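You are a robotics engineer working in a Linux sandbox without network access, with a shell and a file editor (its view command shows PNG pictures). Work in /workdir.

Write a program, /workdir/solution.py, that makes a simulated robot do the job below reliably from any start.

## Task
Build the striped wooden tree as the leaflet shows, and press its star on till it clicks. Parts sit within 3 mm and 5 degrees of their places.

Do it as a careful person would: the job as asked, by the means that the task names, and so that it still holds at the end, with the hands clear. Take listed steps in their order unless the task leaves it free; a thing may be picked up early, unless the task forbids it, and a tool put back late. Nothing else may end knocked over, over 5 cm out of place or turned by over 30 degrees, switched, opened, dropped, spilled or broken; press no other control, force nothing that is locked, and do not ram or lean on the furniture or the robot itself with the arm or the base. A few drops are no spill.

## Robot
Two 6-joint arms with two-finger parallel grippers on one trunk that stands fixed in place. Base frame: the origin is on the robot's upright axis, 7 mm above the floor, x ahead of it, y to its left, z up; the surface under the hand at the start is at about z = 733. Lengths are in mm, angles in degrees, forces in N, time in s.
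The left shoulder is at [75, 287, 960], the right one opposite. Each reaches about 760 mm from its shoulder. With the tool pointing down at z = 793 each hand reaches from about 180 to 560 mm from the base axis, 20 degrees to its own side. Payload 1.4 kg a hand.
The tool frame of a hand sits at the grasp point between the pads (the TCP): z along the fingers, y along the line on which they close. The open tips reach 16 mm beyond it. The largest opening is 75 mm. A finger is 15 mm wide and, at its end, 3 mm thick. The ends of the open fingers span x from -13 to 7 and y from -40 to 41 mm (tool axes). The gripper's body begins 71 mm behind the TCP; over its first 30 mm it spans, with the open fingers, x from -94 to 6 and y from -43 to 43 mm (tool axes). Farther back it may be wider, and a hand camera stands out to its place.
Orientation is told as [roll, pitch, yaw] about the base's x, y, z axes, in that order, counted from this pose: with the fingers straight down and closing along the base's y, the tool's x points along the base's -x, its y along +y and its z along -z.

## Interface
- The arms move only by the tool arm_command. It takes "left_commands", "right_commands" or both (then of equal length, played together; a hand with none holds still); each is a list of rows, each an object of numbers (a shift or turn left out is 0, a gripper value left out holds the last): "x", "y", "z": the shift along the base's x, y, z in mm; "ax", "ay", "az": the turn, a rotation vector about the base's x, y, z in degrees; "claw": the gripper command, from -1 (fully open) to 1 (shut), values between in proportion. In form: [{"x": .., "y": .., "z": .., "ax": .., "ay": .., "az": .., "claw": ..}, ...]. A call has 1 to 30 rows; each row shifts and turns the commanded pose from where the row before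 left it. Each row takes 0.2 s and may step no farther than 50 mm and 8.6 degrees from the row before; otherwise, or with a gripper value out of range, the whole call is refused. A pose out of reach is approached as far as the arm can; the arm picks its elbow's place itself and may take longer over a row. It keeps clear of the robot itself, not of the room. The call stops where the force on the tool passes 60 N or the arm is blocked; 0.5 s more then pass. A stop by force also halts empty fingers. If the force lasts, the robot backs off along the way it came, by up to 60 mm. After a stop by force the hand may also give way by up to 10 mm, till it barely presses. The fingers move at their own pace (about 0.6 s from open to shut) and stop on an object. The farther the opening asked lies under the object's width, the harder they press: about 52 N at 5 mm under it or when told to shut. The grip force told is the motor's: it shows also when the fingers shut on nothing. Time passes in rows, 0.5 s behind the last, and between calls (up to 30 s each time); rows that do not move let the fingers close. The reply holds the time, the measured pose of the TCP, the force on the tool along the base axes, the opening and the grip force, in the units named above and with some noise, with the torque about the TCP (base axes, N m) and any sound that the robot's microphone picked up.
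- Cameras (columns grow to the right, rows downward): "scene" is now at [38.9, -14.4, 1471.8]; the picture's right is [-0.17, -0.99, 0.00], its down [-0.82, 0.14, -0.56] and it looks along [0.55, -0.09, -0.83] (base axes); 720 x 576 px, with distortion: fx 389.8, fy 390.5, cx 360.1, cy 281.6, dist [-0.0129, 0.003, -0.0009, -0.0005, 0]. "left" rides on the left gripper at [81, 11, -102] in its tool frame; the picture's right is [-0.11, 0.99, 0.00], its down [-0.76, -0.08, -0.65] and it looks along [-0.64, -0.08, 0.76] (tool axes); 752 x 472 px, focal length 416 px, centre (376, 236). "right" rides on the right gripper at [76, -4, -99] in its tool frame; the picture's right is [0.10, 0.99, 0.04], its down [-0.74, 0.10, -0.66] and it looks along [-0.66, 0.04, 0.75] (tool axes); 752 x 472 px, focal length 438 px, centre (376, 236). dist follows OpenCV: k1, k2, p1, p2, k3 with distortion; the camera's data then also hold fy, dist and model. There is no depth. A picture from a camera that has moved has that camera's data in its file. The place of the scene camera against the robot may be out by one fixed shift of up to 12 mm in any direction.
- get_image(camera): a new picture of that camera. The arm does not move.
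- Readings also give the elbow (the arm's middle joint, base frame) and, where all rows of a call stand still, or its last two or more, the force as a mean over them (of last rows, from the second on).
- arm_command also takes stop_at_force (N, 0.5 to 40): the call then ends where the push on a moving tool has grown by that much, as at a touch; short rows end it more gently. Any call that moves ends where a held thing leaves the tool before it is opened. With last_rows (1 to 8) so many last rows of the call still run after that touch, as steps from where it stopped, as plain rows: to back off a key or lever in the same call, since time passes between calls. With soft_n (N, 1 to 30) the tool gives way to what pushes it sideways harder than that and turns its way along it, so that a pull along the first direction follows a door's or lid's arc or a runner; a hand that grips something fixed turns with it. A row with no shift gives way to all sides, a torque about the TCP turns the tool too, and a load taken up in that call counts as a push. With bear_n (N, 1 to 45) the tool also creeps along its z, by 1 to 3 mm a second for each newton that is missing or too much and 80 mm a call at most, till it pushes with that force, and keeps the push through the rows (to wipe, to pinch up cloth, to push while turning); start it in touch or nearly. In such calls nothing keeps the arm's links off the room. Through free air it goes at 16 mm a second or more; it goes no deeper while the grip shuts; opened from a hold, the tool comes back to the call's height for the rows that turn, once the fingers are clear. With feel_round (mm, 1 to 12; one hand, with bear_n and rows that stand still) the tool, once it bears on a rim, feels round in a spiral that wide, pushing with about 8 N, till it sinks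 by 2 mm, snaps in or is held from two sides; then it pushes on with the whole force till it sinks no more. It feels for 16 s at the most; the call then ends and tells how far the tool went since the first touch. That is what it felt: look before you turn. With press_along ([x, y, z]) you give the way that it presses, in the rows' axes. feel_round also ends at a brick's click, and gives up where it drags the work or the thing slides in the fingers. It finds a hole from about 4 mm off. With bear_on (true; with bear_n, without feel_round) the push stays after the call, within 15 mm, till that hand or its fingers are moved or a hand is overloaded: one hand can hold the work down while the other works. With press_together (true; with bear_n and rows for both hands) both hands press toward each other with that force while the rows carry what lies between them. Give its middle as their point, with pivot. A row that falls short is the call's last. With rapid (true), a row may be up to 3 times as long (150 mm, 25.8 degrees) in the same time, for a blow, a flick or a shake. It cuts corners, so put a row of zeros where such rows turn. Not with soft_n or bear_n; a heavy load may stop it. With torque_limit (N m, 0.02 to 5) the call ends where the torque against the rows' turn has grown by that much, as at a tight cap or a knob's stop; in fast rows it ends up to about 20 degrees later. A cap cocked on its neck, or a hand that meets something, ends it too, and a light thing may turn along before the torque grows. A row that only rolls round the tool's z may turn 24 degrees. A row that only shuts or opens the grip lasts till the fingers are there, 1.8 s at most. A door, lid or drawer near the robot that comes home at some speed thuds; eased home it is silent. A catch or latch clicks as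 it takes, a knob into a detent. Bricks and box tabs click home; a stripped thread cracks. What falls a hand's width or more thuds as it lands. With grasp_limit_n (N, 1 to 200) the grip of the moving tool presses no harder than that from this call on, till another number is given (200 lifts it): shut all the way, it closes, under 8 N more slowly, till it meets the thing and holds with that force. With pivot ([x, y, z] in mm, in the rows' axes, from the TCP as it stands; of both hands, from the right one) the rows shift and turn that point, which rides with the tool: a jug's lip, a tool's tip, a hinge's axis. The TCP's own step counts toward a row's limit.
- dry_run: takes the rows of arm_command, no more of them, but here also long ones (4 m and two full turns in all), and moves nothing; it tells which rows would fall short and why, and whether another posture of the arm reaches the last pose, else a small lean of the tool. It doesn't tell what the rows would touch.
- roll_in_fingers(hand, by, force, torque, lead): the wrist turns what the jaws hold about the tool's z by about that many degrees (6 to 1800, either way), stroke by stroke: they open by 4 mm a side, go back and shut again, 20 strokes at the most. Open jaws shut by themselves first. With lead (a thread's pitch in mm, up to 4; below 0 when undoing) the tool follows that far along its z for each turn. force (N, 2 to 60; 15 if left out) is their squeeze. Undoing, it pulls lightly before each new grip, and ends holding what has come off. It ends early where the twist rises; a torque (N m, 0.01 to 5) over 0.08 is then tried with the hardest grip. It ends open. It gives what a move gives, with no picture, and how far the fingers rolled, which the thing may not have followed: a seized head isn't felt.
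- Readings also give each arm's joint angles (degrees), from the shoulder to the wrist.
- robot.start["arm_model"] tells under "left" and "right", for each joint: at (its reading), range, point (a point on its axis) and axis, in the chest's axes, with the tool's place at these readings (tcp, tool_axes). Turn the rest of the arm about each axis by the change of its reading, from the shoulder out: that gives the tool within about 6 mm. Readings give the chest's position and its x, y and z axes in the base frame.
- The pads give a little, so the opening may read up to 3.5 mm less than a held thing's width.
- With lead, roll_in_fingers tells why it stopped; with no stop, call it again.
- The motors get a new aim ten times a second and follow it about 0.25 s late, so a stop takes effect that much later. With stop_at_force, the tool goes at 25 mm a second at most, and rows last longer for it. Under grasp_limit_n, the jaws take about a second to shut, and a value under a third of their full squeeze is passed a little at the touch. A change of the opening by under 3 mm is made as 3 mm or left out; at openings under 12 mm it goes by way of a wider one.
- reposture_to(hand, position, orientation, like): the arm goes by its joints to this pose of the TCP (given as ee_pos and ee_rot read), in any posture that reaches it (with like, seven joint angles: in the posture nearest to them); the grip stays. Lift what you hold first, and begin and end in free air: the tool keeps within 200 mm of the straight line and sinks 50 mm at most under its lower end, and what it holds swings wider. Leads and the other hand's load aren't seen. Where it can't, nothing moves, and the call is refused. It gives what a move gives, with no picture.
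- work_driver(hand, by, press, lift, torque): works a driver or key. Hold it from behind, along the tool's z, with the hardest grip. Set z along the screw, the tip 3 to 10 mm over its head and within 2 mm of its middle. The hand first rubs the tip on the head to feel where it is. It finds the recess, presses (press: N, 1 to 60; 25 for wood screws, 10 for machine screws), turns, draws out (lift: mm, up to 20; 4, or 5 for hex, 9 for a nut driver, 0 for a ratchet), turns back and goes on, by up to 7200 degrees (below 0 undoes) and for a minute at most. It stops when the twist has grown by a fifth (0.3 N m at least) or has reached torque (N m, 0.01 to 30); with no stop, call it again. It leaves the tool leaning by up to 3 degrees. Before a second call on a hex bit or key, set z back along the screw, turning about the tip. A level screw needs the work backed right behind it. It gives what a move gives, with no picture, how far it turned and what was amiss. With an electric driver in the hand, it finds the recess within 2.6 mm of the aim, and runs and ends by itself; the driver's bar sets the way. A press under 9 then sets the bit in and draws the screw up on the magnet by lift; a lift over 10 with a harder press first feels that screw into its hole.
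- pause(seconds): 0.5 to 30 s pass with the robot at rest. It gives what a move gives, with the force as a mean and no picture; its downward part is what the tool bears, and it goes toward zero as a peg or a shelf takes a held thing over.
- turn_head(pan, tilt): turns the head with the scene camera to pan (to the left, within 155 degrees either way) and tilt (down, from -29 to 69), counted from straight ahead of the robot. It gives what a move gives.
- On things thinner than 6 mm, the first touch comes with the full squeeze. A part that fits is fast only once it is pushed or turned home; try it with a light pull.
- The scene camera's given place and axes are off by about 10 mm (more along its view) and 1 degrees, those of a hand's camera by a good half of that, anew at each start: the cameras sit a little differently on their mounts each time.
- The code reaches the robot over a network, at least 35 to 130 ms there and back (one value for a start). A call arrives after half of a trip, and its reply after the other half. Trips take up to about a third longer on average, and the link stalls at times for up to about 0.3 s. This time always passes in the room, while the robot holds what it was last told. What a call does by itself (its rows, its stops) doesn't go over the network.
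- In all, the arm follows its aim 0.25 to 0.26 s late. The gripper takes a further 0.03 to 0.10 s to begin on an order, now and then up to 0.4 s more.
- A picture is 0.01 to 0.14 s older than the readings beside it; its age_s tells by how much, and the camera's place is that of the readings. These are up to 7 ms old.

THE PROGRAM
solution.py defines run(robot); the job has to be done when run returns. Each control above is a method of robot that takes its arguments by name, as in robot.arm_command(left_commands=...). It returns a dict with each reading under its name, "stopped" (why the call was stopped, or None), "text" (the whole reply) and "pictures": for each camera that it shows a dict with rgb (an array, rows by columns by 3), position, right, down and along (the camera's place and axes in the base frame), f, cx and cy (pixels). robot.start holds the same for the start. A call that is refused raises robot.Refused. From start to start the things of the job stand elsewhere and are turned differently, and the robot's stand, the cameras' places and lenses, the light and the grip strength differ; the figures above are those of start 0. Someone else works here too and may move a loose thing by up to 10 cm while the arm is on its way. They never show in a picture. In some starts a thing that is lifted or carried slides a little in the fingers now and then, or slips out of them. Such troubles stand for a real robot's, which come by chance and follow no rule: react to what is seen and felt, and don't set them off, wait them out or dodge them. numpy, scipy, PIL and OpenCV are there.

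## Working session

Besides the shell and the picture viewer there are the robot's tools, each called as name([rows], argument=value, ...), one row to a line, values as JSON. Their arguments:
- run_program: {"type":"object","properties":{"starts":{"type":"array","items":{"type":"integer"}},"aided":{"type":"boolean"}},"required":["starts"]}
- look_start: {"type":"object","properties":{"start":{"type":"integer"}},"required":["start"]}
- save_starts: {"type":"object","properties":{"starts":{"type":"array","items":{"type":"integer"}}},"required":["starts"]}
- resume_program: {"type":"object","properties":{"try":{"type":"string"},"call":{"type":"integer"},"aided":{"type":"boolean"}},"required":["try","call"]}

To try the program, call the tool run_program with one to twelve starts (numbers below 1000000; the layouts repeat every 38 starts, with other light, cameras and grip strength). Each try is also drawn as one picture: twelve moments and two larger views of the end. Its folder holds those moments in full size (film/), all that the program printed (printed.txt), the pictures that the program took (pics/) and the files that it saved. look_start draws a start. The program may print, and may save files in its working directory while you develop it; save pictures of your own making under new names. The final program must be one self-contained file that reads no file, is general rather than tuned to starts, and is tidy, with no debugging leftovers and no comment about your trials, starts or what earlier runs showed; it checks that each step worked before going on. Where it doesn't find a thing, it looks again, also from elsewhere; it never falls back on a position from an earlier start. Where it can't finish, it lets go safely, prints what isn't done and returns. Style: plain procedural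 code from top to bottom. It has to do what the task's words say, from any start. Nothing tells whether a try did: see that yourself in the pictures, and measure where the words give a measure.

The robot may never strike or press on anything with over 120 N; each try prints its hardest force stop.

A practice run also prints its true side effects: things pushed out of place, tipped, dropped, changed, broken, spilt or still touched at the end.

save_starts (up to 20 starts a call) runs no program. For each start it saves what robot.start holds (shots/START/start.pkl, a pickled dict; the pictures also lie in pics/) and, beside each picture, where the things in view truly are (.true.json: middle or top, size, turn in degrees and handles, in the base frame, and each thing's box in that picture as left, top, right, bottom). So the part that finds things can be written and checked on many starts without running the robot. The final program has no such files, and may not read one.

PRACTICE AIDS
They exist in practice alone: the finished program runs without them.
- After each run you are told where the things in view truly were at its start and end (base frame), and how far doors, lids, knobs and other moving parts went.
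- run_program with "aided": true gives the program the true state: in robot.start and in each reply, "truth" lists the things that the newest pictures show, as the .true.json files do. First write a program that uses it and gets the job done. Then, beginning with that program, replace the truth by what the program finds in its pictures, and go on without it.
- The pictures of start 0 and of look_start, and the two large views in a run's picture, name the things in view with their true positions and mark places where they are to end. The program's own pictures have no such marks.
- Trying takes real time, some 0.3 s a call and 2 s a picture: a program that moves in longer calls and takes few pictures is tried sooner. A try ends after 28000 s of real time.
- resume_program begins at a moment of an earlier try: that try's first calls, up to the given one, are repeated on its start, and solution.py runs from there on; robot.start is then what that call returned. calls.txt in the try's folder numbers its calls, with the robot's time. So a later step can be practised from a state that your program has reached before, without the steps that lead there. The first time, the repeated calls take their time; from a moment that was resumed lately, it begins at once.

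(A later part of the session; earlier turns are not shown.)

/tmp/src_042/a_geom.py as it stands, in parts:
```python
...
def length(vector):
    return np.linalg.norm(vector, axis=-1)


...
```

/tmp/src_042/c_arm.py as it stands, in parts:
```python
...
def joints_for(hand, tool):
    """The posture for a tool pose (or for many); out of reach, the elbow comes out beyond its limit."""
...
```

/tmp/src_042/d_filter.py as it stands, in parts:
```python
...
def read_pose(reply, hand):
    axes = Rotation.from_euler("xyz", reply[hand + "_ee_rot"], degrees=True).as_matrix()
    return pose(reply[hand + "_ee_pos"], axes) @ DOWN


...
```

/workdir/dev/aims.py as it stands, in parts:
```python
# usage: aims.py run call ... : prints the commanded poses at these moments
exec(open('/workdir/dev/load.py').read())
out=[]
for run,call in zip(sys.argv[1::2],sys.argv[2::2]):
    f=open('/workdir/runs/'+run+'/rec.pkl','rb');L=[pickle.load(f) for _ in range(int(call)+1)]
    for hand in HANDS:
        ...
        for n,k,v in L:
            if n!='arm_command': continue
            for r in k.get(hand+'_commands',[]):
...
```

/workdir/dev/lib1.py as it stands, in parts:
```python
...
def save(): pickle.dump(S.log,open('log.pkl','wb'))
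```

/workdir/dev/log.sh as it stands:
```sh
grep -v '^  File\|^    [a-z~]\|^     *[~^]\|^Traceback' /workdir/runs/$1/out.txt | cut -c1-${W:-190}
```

```bash
cd /workdir && cat dev/aims.py | head -30; cat > /tmp/j.py <<'EOF'
exec(open('/workdir/dev/load.py').read())
f=open('/workdir/runs/'+sys.argv[1]+'/rec.pkl','rb');L=[]
a,b=int(sys.argv[3]),int(sys.argv[4]);h=sys.argv[2]
while len(L)<=b: L.append(pickle.load(f))
for c in range(a,b+1):
    if L[c][0]=='arm_command':
        r=L[c][2]; T=read_pose(r,h); print(c,len(list(L[c][1].values())[0]),joints_for(h,T).round(2),T[:3,3].round(1),r[h+'_force'],r['text'][:60].replace('\n',' ') if 'done' not in r['text'][:20] else '')
EOF
python /tmp/j.py 042_start368 right 605 665
```

```text
# usage: aims.py run call ... : prints the commanded poses at these moments
exec(open('/workdir/dev/load.py').read())
out=[]
for run,call in zip(sys.argv[1::2],sys.argv[2::2]):
    f=open('/workdir/runs/'+run+'/rec.pkl','rb');L=[pickle.load(f) for _ in range(int(call)+1)]
    for hand in HANDS:
        aim=read_pose(L[0][2],hand)
        for n,k,v in L:
            if n!='arm_command': continue
            for r in k.get(hand+'_commands',[]):
                aim=pose(aim[:3,3]+[r['x'],r['y'],r['z']],Rotation.from_rotvec([r['ax'],r['ay'],r['az']],degrees=True).as_matrix()@aim[:3,:3])
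            if v['stopped']: aim=read_pose(v,hand)
            last=v
        out.append((last[hand+'_ee_pos'],aim.tolist()))
print('_AIMS =',out)
605 10 [  37.08   49.07   40.14   81.8   115.15 -105.42] [530.6 -81.1 994.2] [-3.7, -2.4, -0.2] t: 1005.2 left_ee_pos: [212.2, 446.3, 1025.4] left_ee_rot: [
606 27 [  37.07   48.86   40.45   81.76  115.16 -105.5 ] [530.1 -81.6 994.5] [-3.9, -2.7, -1.8] t: 1011.2 left_ee_pos: [518.1, 143.1, 953.2] left_ee_rot: [-
609 18 [  37.4    45.54   54.45   70.06  115.9  -104.97] [529.9 -80.3 961.5] [2.6, 2.1, 0.3] t: 1016.1 left_ee_pos: [518.3, 143.1, 953.1] left_ee_rot: [-
610 3 [  37.49   44.45   53.34   70.87  115.94 -104.81] [529.9 -79.5 975.9] [-2.5, -1.9, -1.1] t: 1017.3 left_ee_pos: [518.3, 143.0, 953.1] left_ee_rot: [-
611 3 [  37.69   45.36   51.75   72.01  116.08 -104.17] [529.8 -77.9 975.8] [-0.9, 0.1, -0.2] t: 1018.5 left_ee_pos: [518.3, 143.1, 953.1] left_ee_rot: [-
612 3 [  37.51   46.13   50.38   73.26  116.11 -104.13] [530.4 -79.5 975.4] [-0.8, -2.0, -1.7] t: 1019.7 left_ee_pos: [518.3, 143.0, 953.1] left_ee_rot: [-
613 3 [  37.72   46.27   51.3    73.26  116.12 -103.99] [527.4 -79.5 969.5] [-3.1, -1.3, -0.7] t: 1020.9 left_ee_pos: [518.3, 143.0, 953.1] left_ee_rot: [-
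616 3 [  37.66   48.18   49.49   73.6   116.1  -104.02] [531.2 -77.2 962.2] [-0.9, -0.2, 0.4] t: 1022.7 left_ee_pos: [518.3, 143.0, 953.1] left_ee_rot: [-
617 12 [  37.57   48.68   48.03   74.5   114.95 -104.07] [531.2 -74.8 962.6] [0.9, 0.3, 1.6] t: 1025.7 left_ee_pos: [518.3, 143.0, 953.1] left_ee_rot: [-
618 3 [  37.63   50.08   45.81   74.96  115.08 -104.01] [535.1 -71.6 961.8] [-3.0, -1.9, 0.0] t: 1026.9 left_ee_pos: [518.3, 143.0, 953.1] left_ee_rot: [-
621 7 [  36.93   49.26   41.01   80.38  115.15 -105.8 ] [533.7 -80.3 989.3] [0.8, 0.4, -1.4] t: 1029.6 left_ee_pos: [518.3, 143.0, 953.1] left_ee_rot: [-
622 1 [  36.95   49.2    38.98   80.83  115.11 -105.6 ] [536.1 -78.2 999.7] [-3.1, -3.2, -1.4] t: 1030.4 left_ee_pos: [518.3, 143.0, 953.1] left_ee_rot: [-
623 27 [  36.94   49.     39.22   80.74  115.08 -105.73] [ 535.9  -78.4 1000.2] [-2.6, -2.2, -0.8] t: 1036.4 left_ee_pos: [215.5, 441.1, 1024.6] left_ee_rot: [
625 4 [  37.14   49.06   42.04   80.25  115.33 -105.58] [531.2 -80.4 986.2] [-0.1, 0.4, -0.8] t: 1038.1 left_ee_pos: [215.5, 441.1, 1024.6] left_ee_rot: [
626 27 [  37.16   49.07   42.01   80.29  115.33 -105.56] [531.1 -80.3 986.3] [0.2, -0.4, -1.0] t: 1044.2 left_ee_pos: [516.7, 141.2, 953.4] left_ee_rot: [-
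629 17 [  37.46   45.39   54.21   70.08  115.38 -105.24] [529.8 -78.2 963.1] [3.3, 1.9, 0.4] t: 1048.8 left_ee_pos: [516.7, 141.1, 953.5] left_ee_rot: [-
630 3 [  37.89   45.23   53.03   70.76  115.92 -104.64] [529.4 -75.3 971. ] [-0.2, -0.1, -1.0] t: 1050.0 left_ee_pos: [516.7, 141.1, 953.5] left_ee_rot: [-
631 3 [  37.74   45.31   51.42   72.03  115.89 -104.45] [530.2 -76.3 977.6] [-1.4, -0.2, -0.2] t: 1051.2 left_ee_pos: [516.7, 141.1, 953.5] left_ee_rot: [-
632 3 [  37.73   45.96   50.12   73.19  115.69 -104.22] [529.9 -76.2 977.5] [-2.2, -3.3, -2.1] t: 1052.4 left_ee_pos: [516.7, 141.1, 953.5] left_ee_rot: [-
633 3 [  37.88   46.09   51.35   72.65  115.75 -104.16] [528.  -76.2 970.5] [-2.1, -1.5, -0.6] t: 1053.6 left_ee_pos: [516.7, 141.1, 953.5] left_ee_rot: [-
634 3 [  37.76   45.96   49.66   73.45  115.86 -104.2 ] [530.3 -76.  980. ] [-1.9, -2.1, -1.4] t: 1054.8 left_ee_pos: [516.7, 141.1, 953.5] left_ee_rot: [-
635 3 [  37.91   46.08   50.46   72.89  115.85 -103.99] [529.3 -75.1 975.2] [-1.0, -2.3, -0.2] t: 1056.0 left_ee_pos: [516.7, 141.1, 953.5] left_ee_rot: [-
636 3 [  37.76   46.08   50.38   73.09  115.97 -104.08] [529.7 -76.8 975.7] [-1.9, -1.6, -0.5] t: 1057.2 left_ee_pos: [516.7, 141.1, 953.5] left_ee_rot: [-
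637 3 [  37.76   46.04   50.83   72.49  115.82 -104.16] [530.2 -76.  973.9] [-1.8, -2.8, -0.5] t: 1058.5 left_ee_pos: [516.7, 141.1, 953.5] left_ee_rot: [-
638 3 [  37.71   46.4    49.1    73.77  115.8  -104.15] [530.9 -76.  978.7] [-1.8, -2.1, -1.4] t: 1059.7 left_ee_pos: [516.7, 141.1, 953.5] left_ee_rot: [-
639 3 [  37.9    46.63   50.59   73.54  115.9  -104.02] [527.4 -76.8 969.4] [-1.2, -0.8, -1.3] t: 1061.0 left_ee_pos: [516.7, 141.1, 953.5] left_ee_rot: [-
642 3 [  37.71   44.79   53.02   70.4   116.3  -104.5 ] [531.4 -76.9 975.8] [-1.0, -1.3, -0.7] t: 1062.9 left_ee_pos: [516.7, 141.1, 953.5] left_ee_rot: [-
643 3 [  37.86   45.22   51.77   72.3   116.31 -104.32] [528.6 -77.5 977.1] [-1.3, -1.9, -0.6] t: 1064.0 left_ee_pos: [516.7, 141.1, 953.5] left_ee_rot: [-
644 3 [  37.74   45.94   50.68   73.04  116.19 -104.16] [529.5 -77.8 975.8] [-2.2, -2.7, -0.7] t: 1065.3 left_ee_pos: [516.7, 141.1, 953.5] left_ee_rot: [-
645 3 [  37.87   45.95   51.03   72.79  116.23 -103.91] [528.8 -77.1 974.2] [-2.0, -2.0, -0.4] t: 1066.5 left_ee_pos: [516.7, 141.1, 953.5] left_ee_rot: [-
646 3 [  37.74   46.21   49.84   73.71  116.22 -103.94] [529.6 -77.9 977.4] [-1.6, -1.7, -0.5] t: 1067.8 left_ee_pos: [516.7, 141.1, 953.5] left_ee_rot: [-
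647 3 [  37.85   46.37   51.17   73.44  116.46 -103.92] [527.1 -79.3 969.8] [-2.3, -1.5, -1.1] t: 1069.0 left_ee_pos: [516.7, 141.1, 953.5] left_ee_rot: [-
648 3 [  37.75   46.26   49.42   73.1   116.36 -103.86] [532.3 -76.1 979.9] [-2.4, -1.9, -0.2] t: 1070.2 left_ee_pos: [516.7, 141.1, 953.5] left_ee_rot: [-
649 3 [  37.8    46.21   50.68   73.09  116.37 -103.97] [529.3 -77.9 973.8] [-2.0, -2.0, -0.3] t: 1071.4 left_ee_pos: [516.7, 141.1, 953.5] left_ee_rot: [-
650 3 [  37.91   46.4    51.24   72.68  116.44 -103.81] [528.7 -77.3 969.8] [-3.1, -1.8, -0.8] t: 1072.5 left_ee_pos: [516.7, 141.1, 953.5] left_ee_rot: [-
651 3 [  37.88   46.35   50.04   73.63  116.38 -103.88] [529.  -77.3 975.5] [-1.9, -2.3, -0.1] t: 1073.8 left_ee_pos: [516.7, 141.1, 953.5] left_ee_rot: [-
654 3 [  37.72   46.27   50.78   72.97  116.27 -103.93] [529.6 -78.3 972.7] [-1.7, -1.1, -1.1] t: 1075.6 left_ee_pos: [516.8, 141.1, 953.5] left_ee_rot: [-
655 3 [  37.79   46.48   49.3    74.13  115.75 -103.78] [528.9 -76.5 976.6] [-2.0, -1.7, -0.7] t: 1076.8 left_ee_pos: [516.8, 141.1, 953.5] left_ee_rot: [-
656 3 [  37.7    46.49   50.3    73.21  116.07 -103.85] [529.9 -77.7 972.7] [-1.1, -1.5, -1.3] t: 1078.0 left_ee_pos: [516.7, 141.1, 953.5] left_ee_rot: [-
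657 3 [  37.76   46.44   51.18   73.65  116.11 -103.85] [526.4 -79.8 968.4] [-1.3, -1.0, -1.5] t: 1079.2 left_ee_pos: [516.8, 141.1, 953.5] left_ee_rot: [-
658 3 [  37.82   46.5    50.     73.4   116.26 -103.8 ] [529.8 -77.  974.4] [-0.5, -1.6, -0.6] t: 1080.4 left_ee_pos: [516.8, 141.0, 953.5] left_ee_rot: [-
659 3 [  37.73   46.55   49.12   73.88  116.09 -103.86] [530.7 -76.8 977.8] [-2.9, -2.0, -0.5] t: 1081.7 left_ee_pos: [516.8, 141.0, 953.5] left_ee_rot: [-
660 3 [  37.84   46.62   49.93   74.05  116.09 -103.73] [527.9 -77.8 972.9] [-2.1, -1.7, -0.5] t: 1082.9 left_ee_pos: [516.8, 141.0, 953.5] left_ee_rot: [-
661 3 [  37.68   46.54   50.76   73.7   115.84 -103.93] [527.3 -79.2 969.1] [-1.6, -1.5, -1.4] t: 1084.1 left_ee_pos: [516.8, 141.0, 953.5] left_ee_rot: [-
662 3 [  37.76   46.49   49.92   73.43  115.93 -103.86] [529.8 -76.7 974.2] [-1.0, -1.5, -1.1] t: 1085.3 left_ee_pos: [516.8, 141.0, 953.5] left_ee_rot: [-
663 3 [  37.69   46.57   50.08   73.69  115.92 -103.96] [529.  -78.  972.5] [-2.3, -2.2, -1.9] t: 1086.5 left_ee_pos: [516.8, 141.1, 953.5] left_ee_rot: [-
```

```bash
cd /workdir && cat > dev/t47.py <<'EOF'
exec(open('/workdir/dev/load.py').read())
import re
R=[]
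for d in sorted(sum((glob.glob('/workdir/runs/'+p) for p in sys.argv[1:]),[])):
    if not os.path.exists(d+'/rec.pkl'): continue
    cache=d+'/poses.pkl'
    if not os.path.exists(cache):
        f=open(d+'/rec.pkl','rb');L=[]
        while True:
            try: n,k,v=pickle.load(f)
            except EOFError: break
            L.append({h:joints_for(h,read_pose(v,h)) for h in HANDS} if isinstance(v,dict) and 'left_ee_pos' in v else L[-1])
        pickle.dump(L,open(cache,'wb'))
    L=pickle.load(open(cache,'rb'))
    lines=open(d+'/out.txt').read().splitlines()
    for i,l in enumerate(lines):
        m=re.match(r' *(\d+) +\d+ +line_up (\w+) (\w+)',l)
        if not m: continue
        c,h,n=int(m[1]),m[2],m[3]; wig=fail=0; e=None; po=[np.nan]*6
        for j,k in enumerate(lines[i+1:]):
            if ' dip ' in k:
                e=int(k.split()[0]); q=re.findall(r'post \[([^\]]*)\]',lines[i+j]); po=np.array(q[0].split(),float) if q else po
            wig|='wiggle' in k
            if 'did not go' in k: fail=1
            if 'come in line' in k: fail=2; e=int(k.split()[0])
            if 'lead_down' in k or 'press_home' in k or 'SETBACK' in k: break
        if e: R.append((*L[e][h],e-c,wig,fail==1,fail==2,*po,int(d[-3:])))
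R=np.array(R,float); np.save('/tmp/R.npy',R)
def tab(name,v,edges,M=True):
    print(name); [print('  %.1f..%.1f n%d calls%.0f wig%.2f fail%.2f noline%.2f'%(a,b,m.sum(),*R[m,6:10].mean(0))) for a,b in zip(edges,edges[1:]) for m in [(v>=a)&(v<b)&M] if m.any()]
tab('j3',R[:,2],[30,45,50,55,60,65,70,80,90,110,180]); tab('j3 w/o 368',R[:,2],[30,45,50,55,60,65,70],R[:,-1]!=368)
tab('off',length(R[:,10:12]),[0,.4,.8,1.2,1.6,2,4],R[:,-1]!=368)
EOF
python dev/t47.py '03[1-9]_*' '04*'
```

```text
j3
  45.0..50.0 n5 calls81 wig0.00 fail0.20 noline0.60
  50.0..55.0 n16 calls51 wig0.44 fail0.44 noline0.31
  55.0..60.0 n16 calls18 wig0.19 fail0.19 noline0.00
  60.0..65.0 n35 calls17 wig0.29 fail0.00 noline0.03
  65.0..70.0 n39 calls16 wig0.28 fail0.10 noline0.03
  70.0..80.0 n154 calls14 wig0.12 fail0.01 noline0.00
  80.0..90.0 n155 calls14 wig0.15 fail0.08 noline0.01
  90.0..110.0 n142 calls14 wig0.11 fail0.06 noline0.01
  110.0..180.0 n20 calls14 wig0.00 fail0.00 noline0.00
j3 w/o 368
  50.0..55.0 n3 calls11 wig0.67 fail0.00 noline0.00
  55.0..60.0 n12 calls16 wig0.08 fail0.00 noline0.00
  60.0..65.0 n32 calls17 wig0.31 fail0.00 noline0.03
  65.0..70.0 n39 calls16 wig0.28 fail0.10 noline0.03
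off
  0.0..0.4 n50 calls13 wig0.06 fail0.00 noline0.00
  0.4..0.8 n131 calls14 wig0.12 fail0.02 noline0.00
  0.8..1.2 n188 calls14 wig0.11 fail0.04 noline0.00
  1.2..1.6 n143 calls14 wig0.21 fail0.08 noline0.00
  1.6..2.0 n34 calls13 wig0.24 fail0.12 noline0.00
  2.0..4.0 n5 calls17 wig0.40 fail0.20 noline0.00
```

```bash
cd /workdir && W=170 sh dev/log.sh 042_start368 | awk '($1>=100 && $1<=150)' | cut -c1-120 | head -42; W=170 sh dev/log.sh 042_start359 | awk '($1>=92 && $1<=122) || ($1>=318 && $1<=430)' | cut -c1-150 | head -75
```

```text
 102   191 look scene 11  
 102   191 make_way green
 102   191  move green
 102   191   approach left green
 105   198    look left 2  
 106   200    fingers 43 42.8 0.1
 108   202    look left 2  
 109   205    slid [ 1.3  0.9  1.1  0.1 -0.3  0.2] F [-1.2, 0.6, 0.0]
 110   205    look left 0 !green:0.37/5 
 111   207    SETBACK the green part is not at the fingers
 114   213 look scene 11  
 114   213 make_way green
 114   213  move green
 114   213   approach left green
 117   220    look left 2  
 118   222    fingers 43 42.8 0.0
 120   224    look left 2  
 121   227    slid [ 0.2 -0.6  0.7  0.2 -0.1 -0.1] F [-1.6, 0.6, 0.7]
 122   227    look left 1 !green:0.43/2 
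 123   229    SETBACK the green part is not at the fingers
 126   235 look scene 11  
 126   235 approach left green
 129   240  look left 2  
 130   242  fingers 43 42.8 0.0
 132   245  look left 2  
 133   248  slid [ 1.9  0.1  1.8  0.1 -0.4 -0.1] F [-1.3, 0.0, 1.8]
 134   248  look left 1 !green:0.49/6 
 135   251  SETBACK the green part is not at the fingers
 138   257 look scene 11  
 138   257 approach left green
 141   262  look left 0 !green:0.52/30 
 141   262  search left green True (array([513.5, 264.7, 738.1]), 52, 0)
 142   268  fingers 43 42.8 0.1
 144   272  look left 2  
 145   274  slid [-2.6 -0.4  2.2  0.3  0.6 -0.3] F [-1.1, 0.1, 2.0]
 146   274  look left 1  
  93   177 look scene 11  
  93   177 approach left green
  96   182  look left 2  
  97   183  fingers 42 42.0 0.0
  99   186  look left 1  
 100   189  slid [-3.7 -0.1 10.9  0.2  0.9 -0.6] F [-8.0, 0.2, 18.8]
 101   189  look left 0 !green:0.14/2 
 102   192  SETBACK the green part is not at the fingers
 105   198 look scene 10 !green:0.03/0 
 105   198 search scene green True (array([419. , 244.3, 734.7]), 33, 1)
 105   198 approach right green
 108   209  forget green
 109   209  look right 2  
 109   209  search right green True (array([413.1, 240.2, 751.2]), 33, 180)
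 109   209  SETBACK the green part lies elsewhere than was thought
 112   222 look scene 11  
 112   222 make_way green
 112   222  move green
 112   222   approach left green
 115   229    look left 3  
 116   231    fingers 42 42.0 0.3
 118   234    look left 0 !green:0.11/3 
 118   234    search left green False 
 118   234    forget green
 118   234    SETBACK the green part is not where it was
 121   244 look scene 10  
 121   244 search scene green True (array([419.1, 244.5, 734.7]), 33, 1)
 121   244 approach left green
 318   584   look left 6 cream:0.80/0 inhand [-15.2  -0.1  19.7] post [-0.5  1.   4.2 -0.7 -1.2 -0. ]
 319   584   look right 9 cream:0.96/3 inhand [-15.4  -0.   20. ] post [-0.1  0.9  3.7 -0.7 -1.3  0. ]
 319   584  dip left cream
 321   586  look left 7 cream:0.86/1 inhand [-15.1  -0.1  19.6] post [-0.8  1.  -6.8 -0.   0.  -0.3]
 322   586  look right 9 cream:0.95/4 inhand [-15.4  -0.1  20. ] post [-0.3  0.9 -7.3  0.  -0.2 -0.3]
 322   586  lead_down left cream
 323   589   slid [ 0.  -0.1  1.5 -0.  -0.  -0. ] F [-0.9, -0.8, 0.9]
 324   592   slid [ 0.4 -0.2  2.8 -0.1 -0.1 -0. ] F [0.7, 0.0, 1.2]
 324   592  let_go left cream
 325   593   fingers 42 42.5 0.2
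 326   595  forget cream
 327   595  look right 8  
 332   609 look scene 10  
 332   609 approach right purple
 335   614  look right 1  
 336   616  fingers 42 42.0 0.1
 338   619  look right 1  
 339   621  slid [-1.3  2.8 -0.2  0.3  0.1  0.3] F [-0.8, 1.6, 1.5]
 340   621  look right 1  
 342   624  settled right True [-0.2 -1.   1.1  1.2  0.1 -0.2]
 343   625 fingers 0 21.4 55.0
 344   628 slid [-2.7 -1.  -6.3 -0.3  1.2 -0.1] F [-0.3, -0.2, -1.2]
 345   628 look right 1 purple:0.55/1 inhand [-15.9   0.   18. ]
 345   628 thread right purple
 345   628  line_up right purple
 349   640   look right 0 !purple:0.15/5 !foot:0.39/2 inhand [-15.9   0.   18. ] post [-0.8  0.6 28.1 -0.4  0.3  0.3]
 350   640   look left 10 purple:0.98/2 inhand [-16.3   2.   21. ] post [-0.2  2.  24.  -6.  -2.8  1.1]
 351   644   slid [-1.3  2.3 -1.6 -0.3  0.2  0.2] F [1.6, 2.4, 0.6]
 360   655   settled purple True [ 0.4  0.4 -2.8 -0.4  0.1 -0.2]
 361   655   look right 0 !purple:0.12/26 inhand [-16.3   2.   21. ] post [-0.4  0.2  4.7  0.8 -1.4 -0.2]
 362   655   look left 10 purple:0.89/1 inhand [-18.5   2.7  19.2] post [-2.4  0.9  6.5 -2.3 -1.9 -1.9]
 368   662   settled purple True [ 0.4  0.2 -0.6 -0.4  0.2 -0.2]
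 369   662   look right 0 !purple:0.20/2 inhand [-18.5   2.7  19.2] post [-0.5 -0.2  6.5  0.9 -1.3 -0.2]
 370   662   look left 10 purple:0.81/1 inhand [-18.3   4.1  18.2] post [-0.2  0.4  7.4 -2.6 -1.5 -0.8]
 374   668   settled purple True [-0.1  0.2  2.  -0.2  0.2 -0. ]
 375   668   look right 0 !purple:0.31/14 inhand [-18.3   4.1  18.2] post [-0.6 -0.3  9.   1.1 -1.3 -0. ]
 376   668   look left 10 purple:0.69/3 inhand [-19.   -0.9  18.5] post [-1.  -2.2  8.5  8.8 -1.7 -2.7]
 380   673   settled purple True [ 0.5 -0.5 -0.   0.4 -0.4  0.1]
 381   673   look right 0 !purple:0.27/3 inhand [-19.   -0.9  18.5] post [-0.2 -1.1  7.2  1.6 -1.9  0. ]
 382   673   look left 10 purple:0.94/1 inhand [-18.3   1.2  19.4] post [ 0.  -0.7  6.9 -2.2 -0.6  1.2]
 383   675   settled purple True [-0.   0.5  3.  -0.2  0.4 -0.2]
 384   675   look right 0 !purple:0.38/9 inhand [-18.3   1.2  19.4] post [-0.6  0.1 10.1  1.  -1.2 -0.2]
 385   675   look left 10 purple:0.89/1 inhand [-18.1   2.9  18.8] post [-0.3  0.3 10.6 -3.3 -1.5  0.1]
 388   679   settled purple True [ 0.3 -0.   2.9 -0.6  0.6 -0.1]
 389   679   look right 0 !purple:0.22/2 inhand [-18.1   2.9  18.8] post [-0.1 -0.2 10.1  0.7 -1.  -0. ]
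 390   679   look left 10 purple:0.71/0 inhand [-18.2   4.   17.9] post [-0.   0.  10.7 -2.7 -1.4 -0.7]
 394   685   settled purple True [ 0.5 -0.4 -1.6 -0.7  0.7 -0.2]
```

```bash
cd /workdir && python dev/raw.py 042_start368 110 122 && cp dev/a.png /tmp/a1.png && python dev/raw.py 042_start359 118 361 && python -c "
from PIL import Image
a=Image.open('/tmp/a1.png');b=Image.open('/workdir/dev/a.png')
c=Image.new('RGB',(max(a.width,b.width),a.height+b.height));c.paste(a,(0,0));c.paste(b,(0,a.height));c.save('/workdir/dev/a.png');print(c.size)"; sed -n 1,290p src/e_vision.py
```

```text
(902, 566)


# ---------------------------------------------------------------- pictures

FAR = 5000.0
PALE = 0.26
# Outlines of a finger (two ends, the way outward, the number of samples), y counted from its pad.
FINGER_EDGES = [((-47.35, 1.99, -31.46), (-18.2, 0.18, 0.8), (0, -1, 0), 20),
                ((-4, 0, 15.04), (2, 0, 15), (0, -1, 1), 5),
                ((5.52, 0.64, 14.83), (5.85, 1.79, 15.06), (0, 0, 1), 3),
                ((5.85, 3.04, 13.01), (5.88, 6.38, -6), (0, 1, 0), 10),
                ((6.07, 7.43, -12.49), (6.18, 20.8, -44.89), (0, 1, 0), 24)]
RACK_EDGE = ((6, -10, -64), (6, -27, -64), (0, 0, 1), 10)
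PLATFORM_TILES = grid(range(-136, 137, 68), range(-408, 409, 68), [850])[:, None] + grid((-34, 34), (-34, 34), (-8, 8))


def project(shot, points):
    """Pixels of points that are given in the camera's frame."""
    depth = np.maximum(points[..., Z], 5.0)
    x, y = points[..., X] / depth, points[..., Y] / depth
    if "dist" in shot:
        k1, k2, p1, p2, k3 = shot["dist"][:5]
        r = np.minimum(x * x + y * y, 3)
        bulge = 1 + r * (k1 + r * (k2 + r * k3))
        x, y = (x * bulge + 2 * p1 * x * y + p2 * (r + 2 * x * x),
                y * bulge + 2 * p2 * x * y + p1 * (r + 2 * y * y))
    return np.stack([shot["f"] * x + shot["cx"], shot.get("fy", shot["f"]) * y + shot["cy"]], -1)


def pixels_of(world, view, points):
    return project(view.shot, carried(inverse(where(world, view.eye)), points))


def spot_under(world, view, pixel, height):
    """The point at that height which a pixel shows."""
    ray = np.array([0, 0, 100.0])
    for _ in range(8):
        ray[:2] += (pixel - project(view.shot, ray)) * 100 / view.shot["f"]
    eye = where(world, view.eye)
    ray = eye[:3, :3] @ ray
    return eye[:3, 3] + ray * (height - eye[Z, 3]) / min(ray[Z], -1)


def values_at(image, pixels):
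    """The image's values at rows of pixels, 0 outside it."""
    return cv2.remap(image, np.float32(pixels)[None], None, cv2.INTER_NEAREST)[0]


def paint(image, pixels, value):
    hull = cv2.convexHull(np.int32(np.clip(pixels, -9000, 9000).round()))
    cv2.fillConvexPoly(image, hull, float(value))


def robot_cover(world, view):
    """For each pixel, the depth from which on the robot hides what is there."""
    to_eye = inverse(where(world, view.eye))
    bodies = list(carried(to_eye, PLATFORM_TILES))
    circle = np.c_[np.cos(np.arange(12) * np.pi / 6), np.sin(np.arange(12) * np.pi / 6)]
    for hand in HANDS:
        frames = [to_eye @ frame for frame in true_links(world, hand, world.arms[hand].joints)]
        bodies += [carried(frames[-1], body) for body in hand_bodies(world.arms[hand].opening)]
        if hand != view.camera:
            for middle, radius in zip(*link_balls(frames, ROUGH_HAND[3:] * [1, 1, 1, 0.7])):
                across = np.linalg.svd(middle[None])[2][1:]
                bodies.append(middle + radius * circle @ across)
    cover = np.full(view.image.shape[:2], FAR, np.float32)
    for body in sorted(bodies, key=lambda body: -body[:, Z].min()):
        if body[:, Z].min() > 10:
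            paint(cover, project(view.shot, body), body[:, Z].min())
    cover[[0, -1]] = cover[:, [0, -1]] = 0
    return cv2.erode(cover, np.ones((7, 7)))


def board_area(world, view, margin):
    """The pixels that show the board, or the table within a margin round it (less on the leaflet's side)."""
    deep, wide = BOARD_HALF * world.scale
    points = grid(np.linspace(-deep - margin, deep + min(margin, 45 + 60 * world.setbacks), 12),
                  np.linspace(-wide - margin, wide + margin, 24), [world.level])
    points = carried(inverse(where(world, view.eye)) @ world.board, points)
    area = np.zeros(view.cover.shape, np.uint8)
    if (points[:, Z] > 30).any():
        paint(area, project(view.shot, points[points[:, Z] > 30]), 1)
    return area > 0


def shades(image, grey):
    """The picture on a log scale, against a grey of the same camera."""
    return np.log((cv2.GaussianBlur(image, (0, 0), 0.8) + 8) / np.float32(grey + 8))


def tones(image, grey):
    """Hue, saturation and brightness against a grey."""
    red, green, blue = cv2.split(shades(image, grey))
    warm, lime = red - (green + blue) / 2, 0.866 * (green - blue)
    return np.degrees(np.arctan2(lime, warm)), np.hypot(warm, lime), np.maximum(np.maximum(red, green), blue)


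def likeness(view, colour):
    """For each pixel, from 0 to 1, how well it suits a colour."""
    if colour not in view.likeness:
        hue, tolerance, vivid = colour
        hues, saturation, brightness = view.tones
        off = abs((hues - hue + 180) % 360 - 180)
        suits = ramp(off, tolerance + 4, tolerance - 4) * ramp(saturation, 0.35 * vivid, 0.6 * vivid)
        if vivid < PALE:
            suits = np.maximum(suits, ramp(view.image.max(-1), 235, 250))
        view.likeness[colour] = np.float32(suits * ramp(saturation, 2.2 * vivid, 1.7 * vivid))
    return view.likeness[colour]


def colour_in(view, name, area):
    """The shade that a part has in an area of the picture, with a narrower tolerance."""
    hue, _, vivid = COLOURS[name]
    area = area & (likeness(view, COLOURS[name]) > 0.3)
    if area.sum() < 10:
        return COLOURS[name]
    return (hue + np.median((view.tones[0][area] - hue + 180) % 360 - 180), 8 + 3 / vivid,
            np.sqrt(vivid * np.median(view.tones[1][area])))


def find_board(world, view):
    """Fits the grey board's rectangle in a plan of the table that is made from the picture."""
    cell = 5.0
    xs, ys = np.arange(-100, 1000, cell), np.arange(-750, 750, cell)
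    points = grid(xs, ys, [world.level]).reshape(len(xs), len(ys), 3)
    pixels = np.float32(pixels_of(world, view, points))
    plan = cv2.remap(view.image, pixels, None, cv2.INTER_LINEAR)
    free = cv2.remap(view.cover, pixels, None, cv2.INTER_NEAREST) == FAR
    patches = [free & (length(points[..., :2] - spot) < 70) for spot in grid((330, 410, 490), (-130, 130))]
    best = 0.3
    for patch in filter(np.any, patches):
        _, saturation, brightness = tones(plan, np.median(plan[patch], 0))
        alike = ramp(saturation, 0.2, 0.1) * ramp(abs(brightness + 0.1), 0.6, 0.4)
        gain = cv2.GaussianBlur(np.float32((alike - 0.5) * free), (0, 0), 3)
        for yaw in np.arange(-60, 60, 1.5):
            stencil = np.zeros((161, 181), np.float32)
            paint(stencil, carried(spin(Z, yaw), ring(*2 * BOARD_HALF, 0))[:, [Y, X]] / cell + [90, 80], 1)
            border = cv2.dilate(stencil, np.ones((21, 21))) - stencil
            scores = cv2.matchTemplate(gain, stencil / stencil.sum() - border / border.sum(), cv2.TM_CCORR)
            _, score, _, (column, row) = cv2.minMaxLoc(scores)
            if score > best:
                best, world.board = score, shift(xs[row + 80], ys[column + 90]) @ spin(Z, yaw)
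    return world.board is not None


def take_view(world, camera):
    """A new picture with what is needed to find parts in it; None if the board's grey is unknown."""
    shot = world.robot.get_image(camera=camera)["pictures"][camera]
    view = SimpleNamespace(camera=camera, eye=camera + " camera", shot=shot,
                           image=np.float32(shot["rgb"]), likeness={})
    if camera in HANDS:
        arm = world.arms[camera]
        note_joints(world, camera, joints_for(camera, given_pose(shot) @ inverse(arm.bracket)))
        if arm.finger_fits < 3 and arm.opening > WIDEST - 3:
            arm.finger_fits += fit_fingers(world, view)
    else:
        world.head = given_pose(shot)
    view.cover = robot_cover(world, view)
    if world.board is None and not find_board(world, view):
        return None
    bare = board_area(world, view, -15) & (view.cover == FAR) & (outlines(world, view, known_parts(world)) == 0)
    if bare.sum() > 3000:
        world.greys[camera] = np.median(view.image[bare][::7], 0)
    if camera not in world.greys:
        return None
    view.tones = tones(view.image, world.greys[camera])
    view.ceiling = gain_ceiling(world, view)
    return view


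def outlines(world, view, names):
    image = np.zeros(view.cover.shape, np.uint8)
    for name in names:
        frame = seen_from(world, view.eye, name)[0]
        for body in SHAPES[name].bodies:
            points = carried(frame, body * world.scale)
            if points[:, Z].min() > 10:
                paint(image, project(view.shot, points), 1)
    return image


# ---------------------------------------------------------------- fitting edges

def solids(name, frame, scale):
    """The planes that bound each convex piece of a part, in the camera's frame."""
    return [(planes * [1, 1, 1, scale]) @ inverse(frame) for planes in SHAPES[name].planes]


def hidden(points, pieces):
    result = np.zeros(len(points), bool)
    for planes in pieces:
        slope = points @ planes[:, :3].T
        cut = -(planes[:, 3] + 0.15) / np.where(abs(slope) < 1e-9, 1e-9, slope)
        result |= np.where(slope < 0, cut, 0).max(1) < np.minimum(np.where(slope >= 0, cut, 1).min(1), 1)
    return result


def edge_samples(view, name, frame, scale, others):
    """Points on the visible edges of a part, with their pixels and outward normals in the picture."""
    shape = SHAPES[name]
    ends, faces = shape.edges[:, :2] * scale, shape.edges[:, 2:]
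    sight = unit(ends.mean(1) - inverse(frame)[:3, 3])
    facing = -(faces * sight[:, None]).sum(-1)
    rim = facing.min(1) < 0
    outward = faces.sum(1)
    grazed = unit(np.cross(ends[:, 1] - ends[:, 0], sight))
    grazed = np.where(rim[:, None], grazed * np.sign((grazed * outward).sum(1))[:, None], unit(outward))
    corner = outward / np.maximum(1 + (faces[:, 0] * faces[:, 1]).sum(1), 0.4)[:, None]
    rounding = (grazed - corner) * shape.rounding[:, None]

    in_camera = carried(frame, ends)
    run = np.diff(project(view.shot, in_camera), axis=1)[:, 0]
    span = length(run)
    usable = (facing.max(1) > 0) & (rim | (facing.min(1) > 0.15)) & (in_camera[..., Z].min(1) > 20) & (span > 3)
    counts = np.where(usable, np.minimum(span / 2, 1.6 * span ** 0.65), 0).astype(int)
    edge = np.repeat(np.arange(len(ends)), counts)
    share = (np.arange(len(edge)) - (np.cumsum(counts) - counts)[edge] + 0.5) / counts[edge]
    share = (1 + share * (span[edge] - 2)) / span[edge]
    points = ends[edge, 0] + share[:, None] * (ends[edge, 1] - ends[edge, 0])
    if len(points) < 8:
        return None
    in_camera = carried(frame, points)
    pixels = project(view.shot, in_camera)
    normals = unit(run[edge])[:, ::-1] * [-1, 1]
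    normals *= np.sign(((project(view.shot, carried(frame, points + outward[edge])) - pixels) * normals).sum(1)
                       + 1e-9)[:, None]
    open_to_view = ~hidden(in_camera, solids(name, frame, scale) + others)
    shown = open_to_view & (values_at(view.cover, pixels) > in_camera[:, Z])
    if (shown & rim[edge]).sum() < 8:
        return None
    return SimpleNamespace(points=(points + rounding[edge])[shown] / scale, pixels=pixels[shown],
                           normals=normals[shown], rim=rim[edge][shown], share=shown[open_to_view].mean())


def find_edges(view, own, samples, reach):
    """For each sample, the likeliest edge along its normal, and how far that can be trusted."""
    steps = np.arange(-reach - 3, reach + 3.1, 0.5)
    lines = np.float32(samples.pixels[:, None] + steps[:, None] * samples.normals[:, None])
    along = np.float32(samples.normals[:, None, ::-1] * [-1.2, 1.2])
    profile = sum(cv2.remap(view.image, lines + k * along, None, cv2.INTER_CUBIC, borderMode=cv2.BORDER_REPLICATE)
                  for k in (-1, 0, 1)) / 3
    colour = cv2.remap(own, lines, None, cv2.INTER_LINEAR)
    inside, outside = np.maximum(colour[:, :-12], colour[:, 3:-9]), np.minimum(colour[:, 12:], colour[:, 9:-3])
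    suits = np.where(samples.rim[:, None], (0.15 + inside) * (1.25 - outside), np.maximum(inside, colour[:, 12:]) + 0.1)
    contrast = length(profile[:, 7:-3] - profile[:, 3:-7])
    middle = contrast[:, 1:-1]
    peaks = (middle >= contrast[:, :-2]) & (middle > contrast[:, 2:])
    score = np.sqrt(middle) * suits * np.exp(-0.7 * (steps[6:-6] / reach) ** 2) * peaks
    row, best = np.arange(len(score)), score.argmax(1)
    before, peak, after = (contrast[row, best + k] for k in range(3))
    offset = steps[6:-6][best] + 0.25 * (before - after) / np.minimum(before - 2 * peak + after, -1e-6)
    trust = ramp(peak, 5, 25) * (score[row, best] > 0) * ramp(suits[row, best], 0.1, 0.5)
    return samples.pixels + np.where(trust > 0, offset, 0)[:, None] * samples.normals, trust


def pixel_slopes(shot, frame, points, normals):
    """How far points move along image normals with a step of their frame and with a percent of scale."""
    pixels = project(shot, carried(frame, points))
    pull = np.stack([((project(shot, carried(frame, points + 0.01 * axis)) - pixels) * normals).sum(1)
                     for axis in np.eye(3)], 1) / 0.01
    return pixels, np.c_[pull, np.radians(np.cross(points, pull)), (pull * points).sum(1) / 100]


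def fit_edges(view, own, sample, frame, scale, doubt, step, reaches):
    """Moves a pose and a scale, within their doubt, till the sampled edges lie on the picture's."""
    stiffness = np.zeros((8, 8))
    stiffness[:7, :7], stiffness[7, 7] = inverse(doubt), 1 / 0.3 ** 2
    step = np.r_[step, 0]
    for reach in reaches:
        samples = sample(nudged(frame, step), scale * (1 + step[6] / 100))
        if samples is None:
            return None
        found, trust = find_edges(view, own, samples, reach)
        for tolerance in (reach / 2, reach / 3, reach / 4):
            fit = SimpleNamespace(frame=nudged(frame, step), scale=scale * (1 + step[6] / 100), step=step[:7])
            pixels, slopes = pixel_slopes(view.shot, fit.frame, samples.points * fit.scale, samples.normals)
            slopes = np.c_[slopes, samples.rim]
            misses = ((pixels - found) * samples.normals).sum(1) + step[7] * samples.rim
            weights = trust / (1 + (misses / tolerance) ** 2) / (0.3 * reach) ** 2
            curvature, gradient = slopes.T @ (slopes * weights[:, None]), slopes.T @ (weights * misses)
            swell = step[7]
            step = step - np.linalg.solve(curvature + stiffness, gradient + stiffness @ step)
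    # The last unknown is the swelling of the outline by blur; it is left free.
    leak = curvature[:7, 7] / (curvature[7, 7] + stiffness[7, 7])
    fit.curvature = curvature[:7, :7] - np.outer(leak, curvature[7, :7])
    fit.gradient = gradient[:7] - leak * (gradient[7] + stiffness[7, 7] * swell)
    fit.surprise = fit.step @ stiffness[:7, :7] @ fit.step
    met = ramp(trust, 0, 0.3) * ramp(abs(misses), 1.5, 0.8)
    normals = samples.normals[samples.rim]
    fit.support = eigvalsh(normals.T @ (normals * met[samples.rim, None]) + np.eye(2), normals.T @ normals + np.eye(2))[0]
```

View /workdir/dev/a.png

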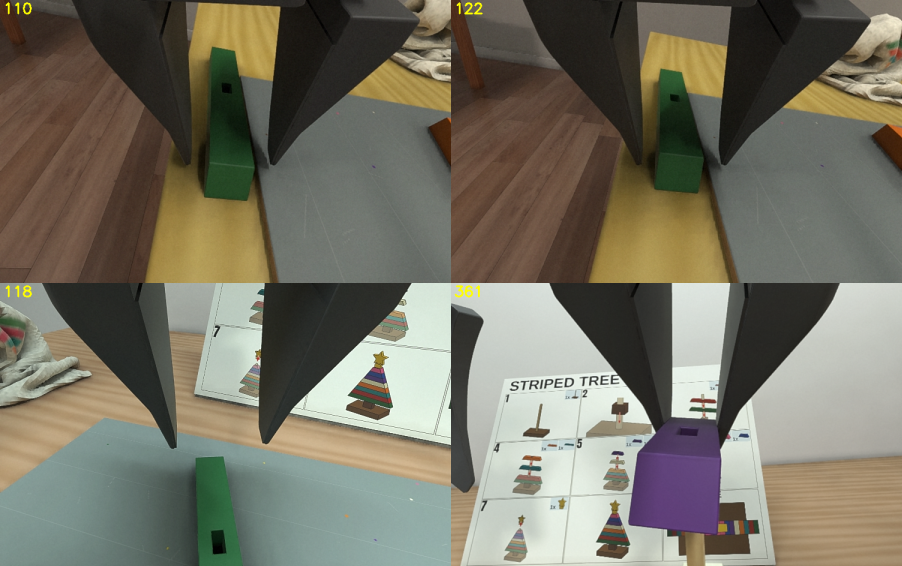

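```bash
cd /workdir && sed -n 290,540p src/e_vision.py; grep -n "def lay" -A22 src/d_filter.py
```

```text
    fit.support = eigvalsh(normals.T @ (normals * met[samples.rim, None]) + np.eye(2), normals.T @ normals + np.eye(2))[0]
    fit.met, fit.share, fit.samples = met, samples.share, samples
    return fit


def merit(fit):
    """From 0 to 1, how much of the outline and of all edges a fit has met."""
    return (fit.support + fit.met.mean()) / 2 if fit else 0


def credit(fit):
    """A fit's merit, less the more it departs from what was expected."""
    return merit(fit) - fit.surprise / 110 if fit else -np.inf


def blunted(fit, floor):
    """The fit, made no surer than a floor of doubt allows."""
    softer = inverse(np.eye(7) + fit.curvature @ floor)
    fit.curvature, fit.gradient = softer @ fit.curvature, softer @ fit.gradient
    return fit


def fit_fingers(world, view):
    """Finds how a hand's camera sits on its bracket from the outline of the open fingers."""
    half = np.array([0, world.arms[view.camera].opening / 2, 0])
    rows = [np.hstack([(np.linspace(first, last, count) + half), np.tile(np.subtract(last, first), (count, 1)),
                       np.tile(outward, (count, 1))]) * np.tile([1, side, 1], 3)
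            for side, edges in ((1, FINGER_EDGES), (-1, FINGER_EDGES + [RACK_EDGE]))
            for first, last, outward, count in edges]
    points, along, outward = np.split(np.vstack(rows), 3, axis=1)

    def sample(frame, _):
        pixels, ahead, beside = (project(view.shot, carried(frame, points + 0.01 * way)) for way in (0, along, outward))
        normals = unit(ahead - pixels)[:, ::-1] * [-1, 1]
        normals *= np.sign(((beside - pixels) * normals).sum(1))[:, None]
        shown = ((pixels > 3) & (pixels + 4 < view.image.shape[1::-1])).all(1)
        return SimpleNamespace(points=points[shown], pixels=pixels[shown], normals=normals[shown],
                               rim=shown[shown], share=shown.mean())

    frame, slope = seen_from(world, view.eye, view.camera)
    on_fingers = grid([6], (-half[Y] - 5, half[Y] + 5), range(-40, -15, 2))
    dark = np.median(values_at(view.image, project(view.shot, carried(frame, on_fingers))), 0)
    _, saturation, brightness = tones(view.image, dark)
    own = np.float32(ramp(saturation, 0.2, 0.1) * ramp(brightness, 0.5, 0.25))
    floor = np.diag([0.4, 0.3, 0.4, 0.4, 0.4, 0.4, 0.01]) ** 2
    doubt = floor + np.pad(slope @ world.cov @ slope.T, (0, 1))
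    for start in grid((0, -14, 14), (0, -7, 7), (0, -7, 7)):
        fit = fit_edges(view, own, sample, frame, 1.0, doubt, np.pad(start @ frame[:3, :3], (0, 4)), (24, 16, 8, 5, 3, 2))
        if fit.support > 0.7:
            break
    else:
        return False
    fit.scale = world.scale
    fit.curvature[6] = fit.curvature[:, 6] = fit.gradient[6] = 0
    absorb(world, view.eye, view.camera, blunted(fit, floor))
    return True


# ---------------------------------------------------------------- finding and following parts

def colour_gain(world, view, name):
    """Above 0 where a pixel speaks for a part (with what rides on it), below 0 where against."""
    group = [name] + riders(world, name)
    gain = np.max([likeness(view, world.colours[member]) for member in group], 0) - np.float32(0.5)
    if world.nodes[name].parent is None:
        gain = np.minimum(gain, view.ceiling)
        gain[outlines(world, view, [other for other in known_parts(world) if other not in group]) > 0] *= 0.2
    return gain * (view.cover == FAR)


def note_backdrop(world, view):
    """Keeps how the scene looks where no part lies, so that other things there aren't taken for one later."""
    taken = (view.cover < FAR) | (cv2.dilate(outlines(world, view, PARTS), np.ones((9, 9))) > 0)
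    world.backdrop = np.where(taken[..., None], np.inf, shades(view.image, world.greys["scene"]))


def gain_ceiling(world, view):
    """How much a pixel may speak for a loose part: less off the board, nothing where it shows table or backdrop."""
    on_board = board_area(world, view, -8)
    ceiling = np.where(on_board, 0.5, 0.35 * board_area(world, view, 160))
    table = board_area(world, view, 50) & ~board_area(world, view, 15) & (view.cover == FAR)
    if view.camera == "scene" and world.backdrop is not None:
        ceiling[length(shades(view.image, world.greys["scene"]) - world.backdrop) < 0.15] = 0
    elif table.any():
        hue, vivid = np.median(view.tones[0][table]), np.median(view.tones[1][table])
        ceiling[~on_board & (abs(view.tones[0] - hue) < 8) & (abs(view.tones[1] - vivid) < 0.18)] = 0
    return np.float32(ceiling)


def best_overlay(world, view, name, frame, gain, reach):
    """Slides a part's outline over the colour gain; gives the best score and its shift in pixels."""
    members = [(name, frame)] + [(rider, frame @ world.nodes[rider].pose) for rider in riders(world, name)]
    pieces = [project(view.shot, carried(at, body * world.scale)) for member, at in members
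              for body in SHAPES[member].bodies]
    size = np.array(gain.shape[::-1])
    low = np.clip(np.vstack(pieces).min(0), -reach, size).astype(int) - 6
    high = np.clip(np.vstack(pieces).max(0), 0, size + reach).astype(int) + 7
    fine = np.zeros(3 * (high - low)[::-1], np.float32)
    for piece in pieces:
        paint(fine, 3 * (piece - low) + 1, 1)
    inner = cv2.resize(fine, None, fx=1 / 3, fy=1 / 3, interpolation=cv2.INTER_AREA)
    border = cv2.dilate(inner, np.ones((9, 9))) - inner
    stencil = 1.3 * inner / max(inner.sum(), 1) - 0.7 * border / max(border.sum(), 1)
    window = cv2.warpAffine(gain, np.c_[np.eye(2), reach - low], tuple(map(int, high - low + 2 * reach)))
    scores = cv2.matchTemplate(window, np.float32(stencil), cv2.TM_CCORR)
    away = np.linspace(-1, 1, 2 * reach + 1) ** 2
    _, score, _, corner = cv2.minMaxLoc(scores - 0.02 * (away + away[:, None]))
    return score, np.array(corner) - reach


def fit_part(world, view, name):
    """Fits a part near where it is expected; None if too little of it would show."""
    frame, slope = seen_from(world, view.eye, name)
    to_eye = inverse(where(world, view.eye))
    others = [piece for other in known_parts(world) if other != name
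              for piece in solids(other, to_eye @ where(world, other), world.scale)]

    def sample(at, scale):
        return edge_samples(view, name, at, scale, others)

    samples = sample(frame, world.scale)
    if samples is None or (samples.share < 0.15 and not (name == "foot" and len(samples.points) > 24)):
        return None
    sight = inverse(frame)[:3, 3]
    floor = np.diag([0.15 + 0.2 * length(sight) / view.shot["f"]] * 3 + [0.25, 0.25, 0.25, 0.4]) ** 2
    floor[:3, :3] += np.outer(sight, sight) * 0.003 ** 2
    slope = np.vstack([slope, np.eye(len(world.cov))[SCALE]])
    doubt = slope @ world.cov @ slope.T + floor
    moves = pixel_slopes(view.shot, frame, samples.points, samples.normals)[1]
    blur = np.sqrt(((moves @ doubt) * moves).sum(1).max())
    if samples.share < 0.3 and blur > 12:
        return None
    reaches = (5, 3, 2) if blur < 2.5 else (4, 3, 2, 2) if view.camera == "scene" else (12, 8, 5, 3, 2)
    own = likeness(view, world.colours[name])
    fit = fit_edges(view, own, sample, frame, world.scale, doubt, np.zeros(7), reaches)
    if blur > 2.5 and credit(fit) < 0.83:
        _, offset = best_overlay(world, view, name, frame, colour_gain(world, view, name), int(min(3 * blur, 90)))
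        moves = pixel_slopes(view.shot, frame, np.tile(samples.points.mean(0), (2, 1)), np.eye(2))[1]
        step = doubt @ moves.T @ np.linalg.solve(moves @ doubt @ moves.T + 4 * np.eye(2), offset)
        fit = max(fit, fit_edges(view, own, sample, frame, world.scale, doubt, step, reaches),
                  fit_edges(view, own, sample, frame, world.scale, doubt, np.zeros(7), (3, 3, 2)), key=credit)
    return fit and blunted(fit, floor)


def follow(world, view, name):
    """Corrects the state by one part. True: seen as expected; False: not there; None: too little in sight to tell."""
    fit = fit_part(world, view, name)
    if credit(fit) > 0.53:
        absorb(world, view.eye, name, fit)
        return True
    return False if fit and fit.share > 0.5 else None


def lying(world, name, face):
    """A part at rest on one of its faces, with its middle over the origin."""
    frame = face @ shift(z=-SHAPES[name].size[Z] * world.scale / 2)
    return shift(z=world.level - carried(frame, SHAPES[name].corners * world.scale)[:, Z].min()) @ frame


def lay(world, name, frame, propped=False):
    """Takes a part to rest on the board, or to be perhaps propped up on something."""
    uneven = [9, 10, 10] if propped else [2, 4, 4] if name in SLATS else [0.2, 0.1, 0.1]
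    assume(world, name, None, frame, [12, 12, *uneven, 8])


def faces_for(world, name):
    """The ways in which a part may lie; the first search is for upright parts alone."""
    if name == "foot" or not (world.calibrated or world.setbacks):
        return [np.eye(4)]
    return [np.eye(4), spin(X, 90)] + {"star": [], "trunk": [spin(Y, 90)]}.get(name, [spin(X, 180)])


def overlaid(world, view, name, frame, height, gain, reach):
    """Slides a lying part over the table to where its outline suits the colour gain; gives the score and the pose."""
    anchor = np.r_[middle_of(world, name, frame)[:2], height]
    score, offset = best_overlay(world, view, name, inverse(where(world, view.eye)) @ frame, gain, reach)
    return score, pose(spot_under(world, view, pixels_of(world, view, anchor)[0] + offset, height) - anchor) @ frame


def guesses_for(world, view, name):
    """Poses (with score and shade) at which a part's outline covers a patch that may have its colour."""
    height = world.level + {"foot": 15, "star": 30}.get(name, 10)
    zoom = view.shot["f"] / max(where(world, view.eye)[Z, 3] - height, 150)
    world.colours[name] = COLOURS[name]
    heat = cv2.GaussianBlur(np.maximum(colour_gain(world, view, name), 0), (0, 0), zoom * (24 if name == "foot" else 8))
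    rows, columns = np.indices(heat.shape)
    faces, close, guesses = faces_for(world, name), view.camera in HANDS, []
    for _ in range(6):
        _, warmth, _, peak = cv2.minMaxLoc(heat)
        if warmth < 0.08:
            break
        away = np.hypot(columns - peak[0], rows - peak[1]) / zoom
        reach = SHAPES[name].size[X] / 2 + 10
        heat[away < reach] = 0
        world.colours[name] = colour_in(view, name, away < 12)
        patch = height, colour_gain(world, view, name), int(zoom * reach)
        spot = shift(*spot_under(world, view, np.array(peak), height)[:2])
        for face in faces:
            turns = np.arange(0, 360 if face[Z, Y] > 0.5 else 180, 5 if close else 10)
            frames = spot @ spin(Z, turns) @ lying(world, name, face)
            for _ in range(2 if close else 1):  # from close by, the outline changes much with the place
                scores, frames = zip(*(overlaid(world, view, name, frame, *patch) for frame in frames))
            for i in np.flatnonzero((scores >= np.roll(scores, 1)) & (scores > np.roll(scores, -1))):
                guesses.append((scores[i], frames[i], world.colours[name]))
    guesses.sort(key=lambda guess: -guess[0])
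    return [guess for guess in guesses[:3 + 2 * len(faces)] if guess[0] > max(0.25, 0.7 * guesses[0][0])]


def middle_of(world, name, frame):
    return (frame @ shift(z=SHAPES[name].size[Z] * world.scale / 2))[..., :3, 3]


def unlikeliness(world, view, name, fit):
    """What speaks against a fit: another part is in that place, or a closer look did not find this one there."""
    middle = middle_of(world, name, where(world, view.eye) @ fit.frame)
    boxes = [box for other in known_parts(world) if other not in world.missing | {name} for box in part_boxes(world, other)]
    if name != "foot" and any(box_gaps(middle, box)[0] < 2 for box in boxes):
        return np.inf
    return 0.5 * (view.camera == "scene") * sum(other == name and length(spot - middle) < 25 for other, spot in world.mirages)


def search(world, view, name):
    """Looks for a loose part anywhere on and about the board. From afar, the face it lies on stays in doubt."""
    node, afar = world.nodes[name], view.camera == "scene"
    before = node.parent, node.pose, world.cov.copy(), world.colours[name]
    was_at = np.inf if name in world.missing else middle_of(world, name, where(world, name))
    node.parent, best, choice = None, 0, None
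    for (score, frame, colour), propped in itertools.product(
            guesses_for(world, view, name), {False, world.calibrated and not afar}):
        world.colours[name] = colour
        lay(world, name, frame, propped)
        fit = fit_part(world, view, name)
        if fit and fit.support > 0.6 and fit.share > 0.4:
            score += merit(fit) + 0.04 * (tilt_of(frame) < 1) - 0.06 * propped - unlikeliness(world, view, name, fit)
            if score > best:
                best, choice = score, (frame, colour, propped, fit)
    if choice is None or (afar and length(middle_of(world, name, choice[0]) - was_at) < 5):
        node.parent, node.pose, world.cov, world.colours[name] = before
        return choice is not None
    frame, world.colours[name], propped, fit = choice
    lay(world, name, frame, propped)
    loosen(world, name, [50, 50, 0, 0, 0, 20])
    absorb(world, view.eye, name, fit)
    world.missing.discard(name)
    (world.doubted.add if afar and len(faces_for(world, name)) > 1 else world.doubted.discard)(name)
    return True
```

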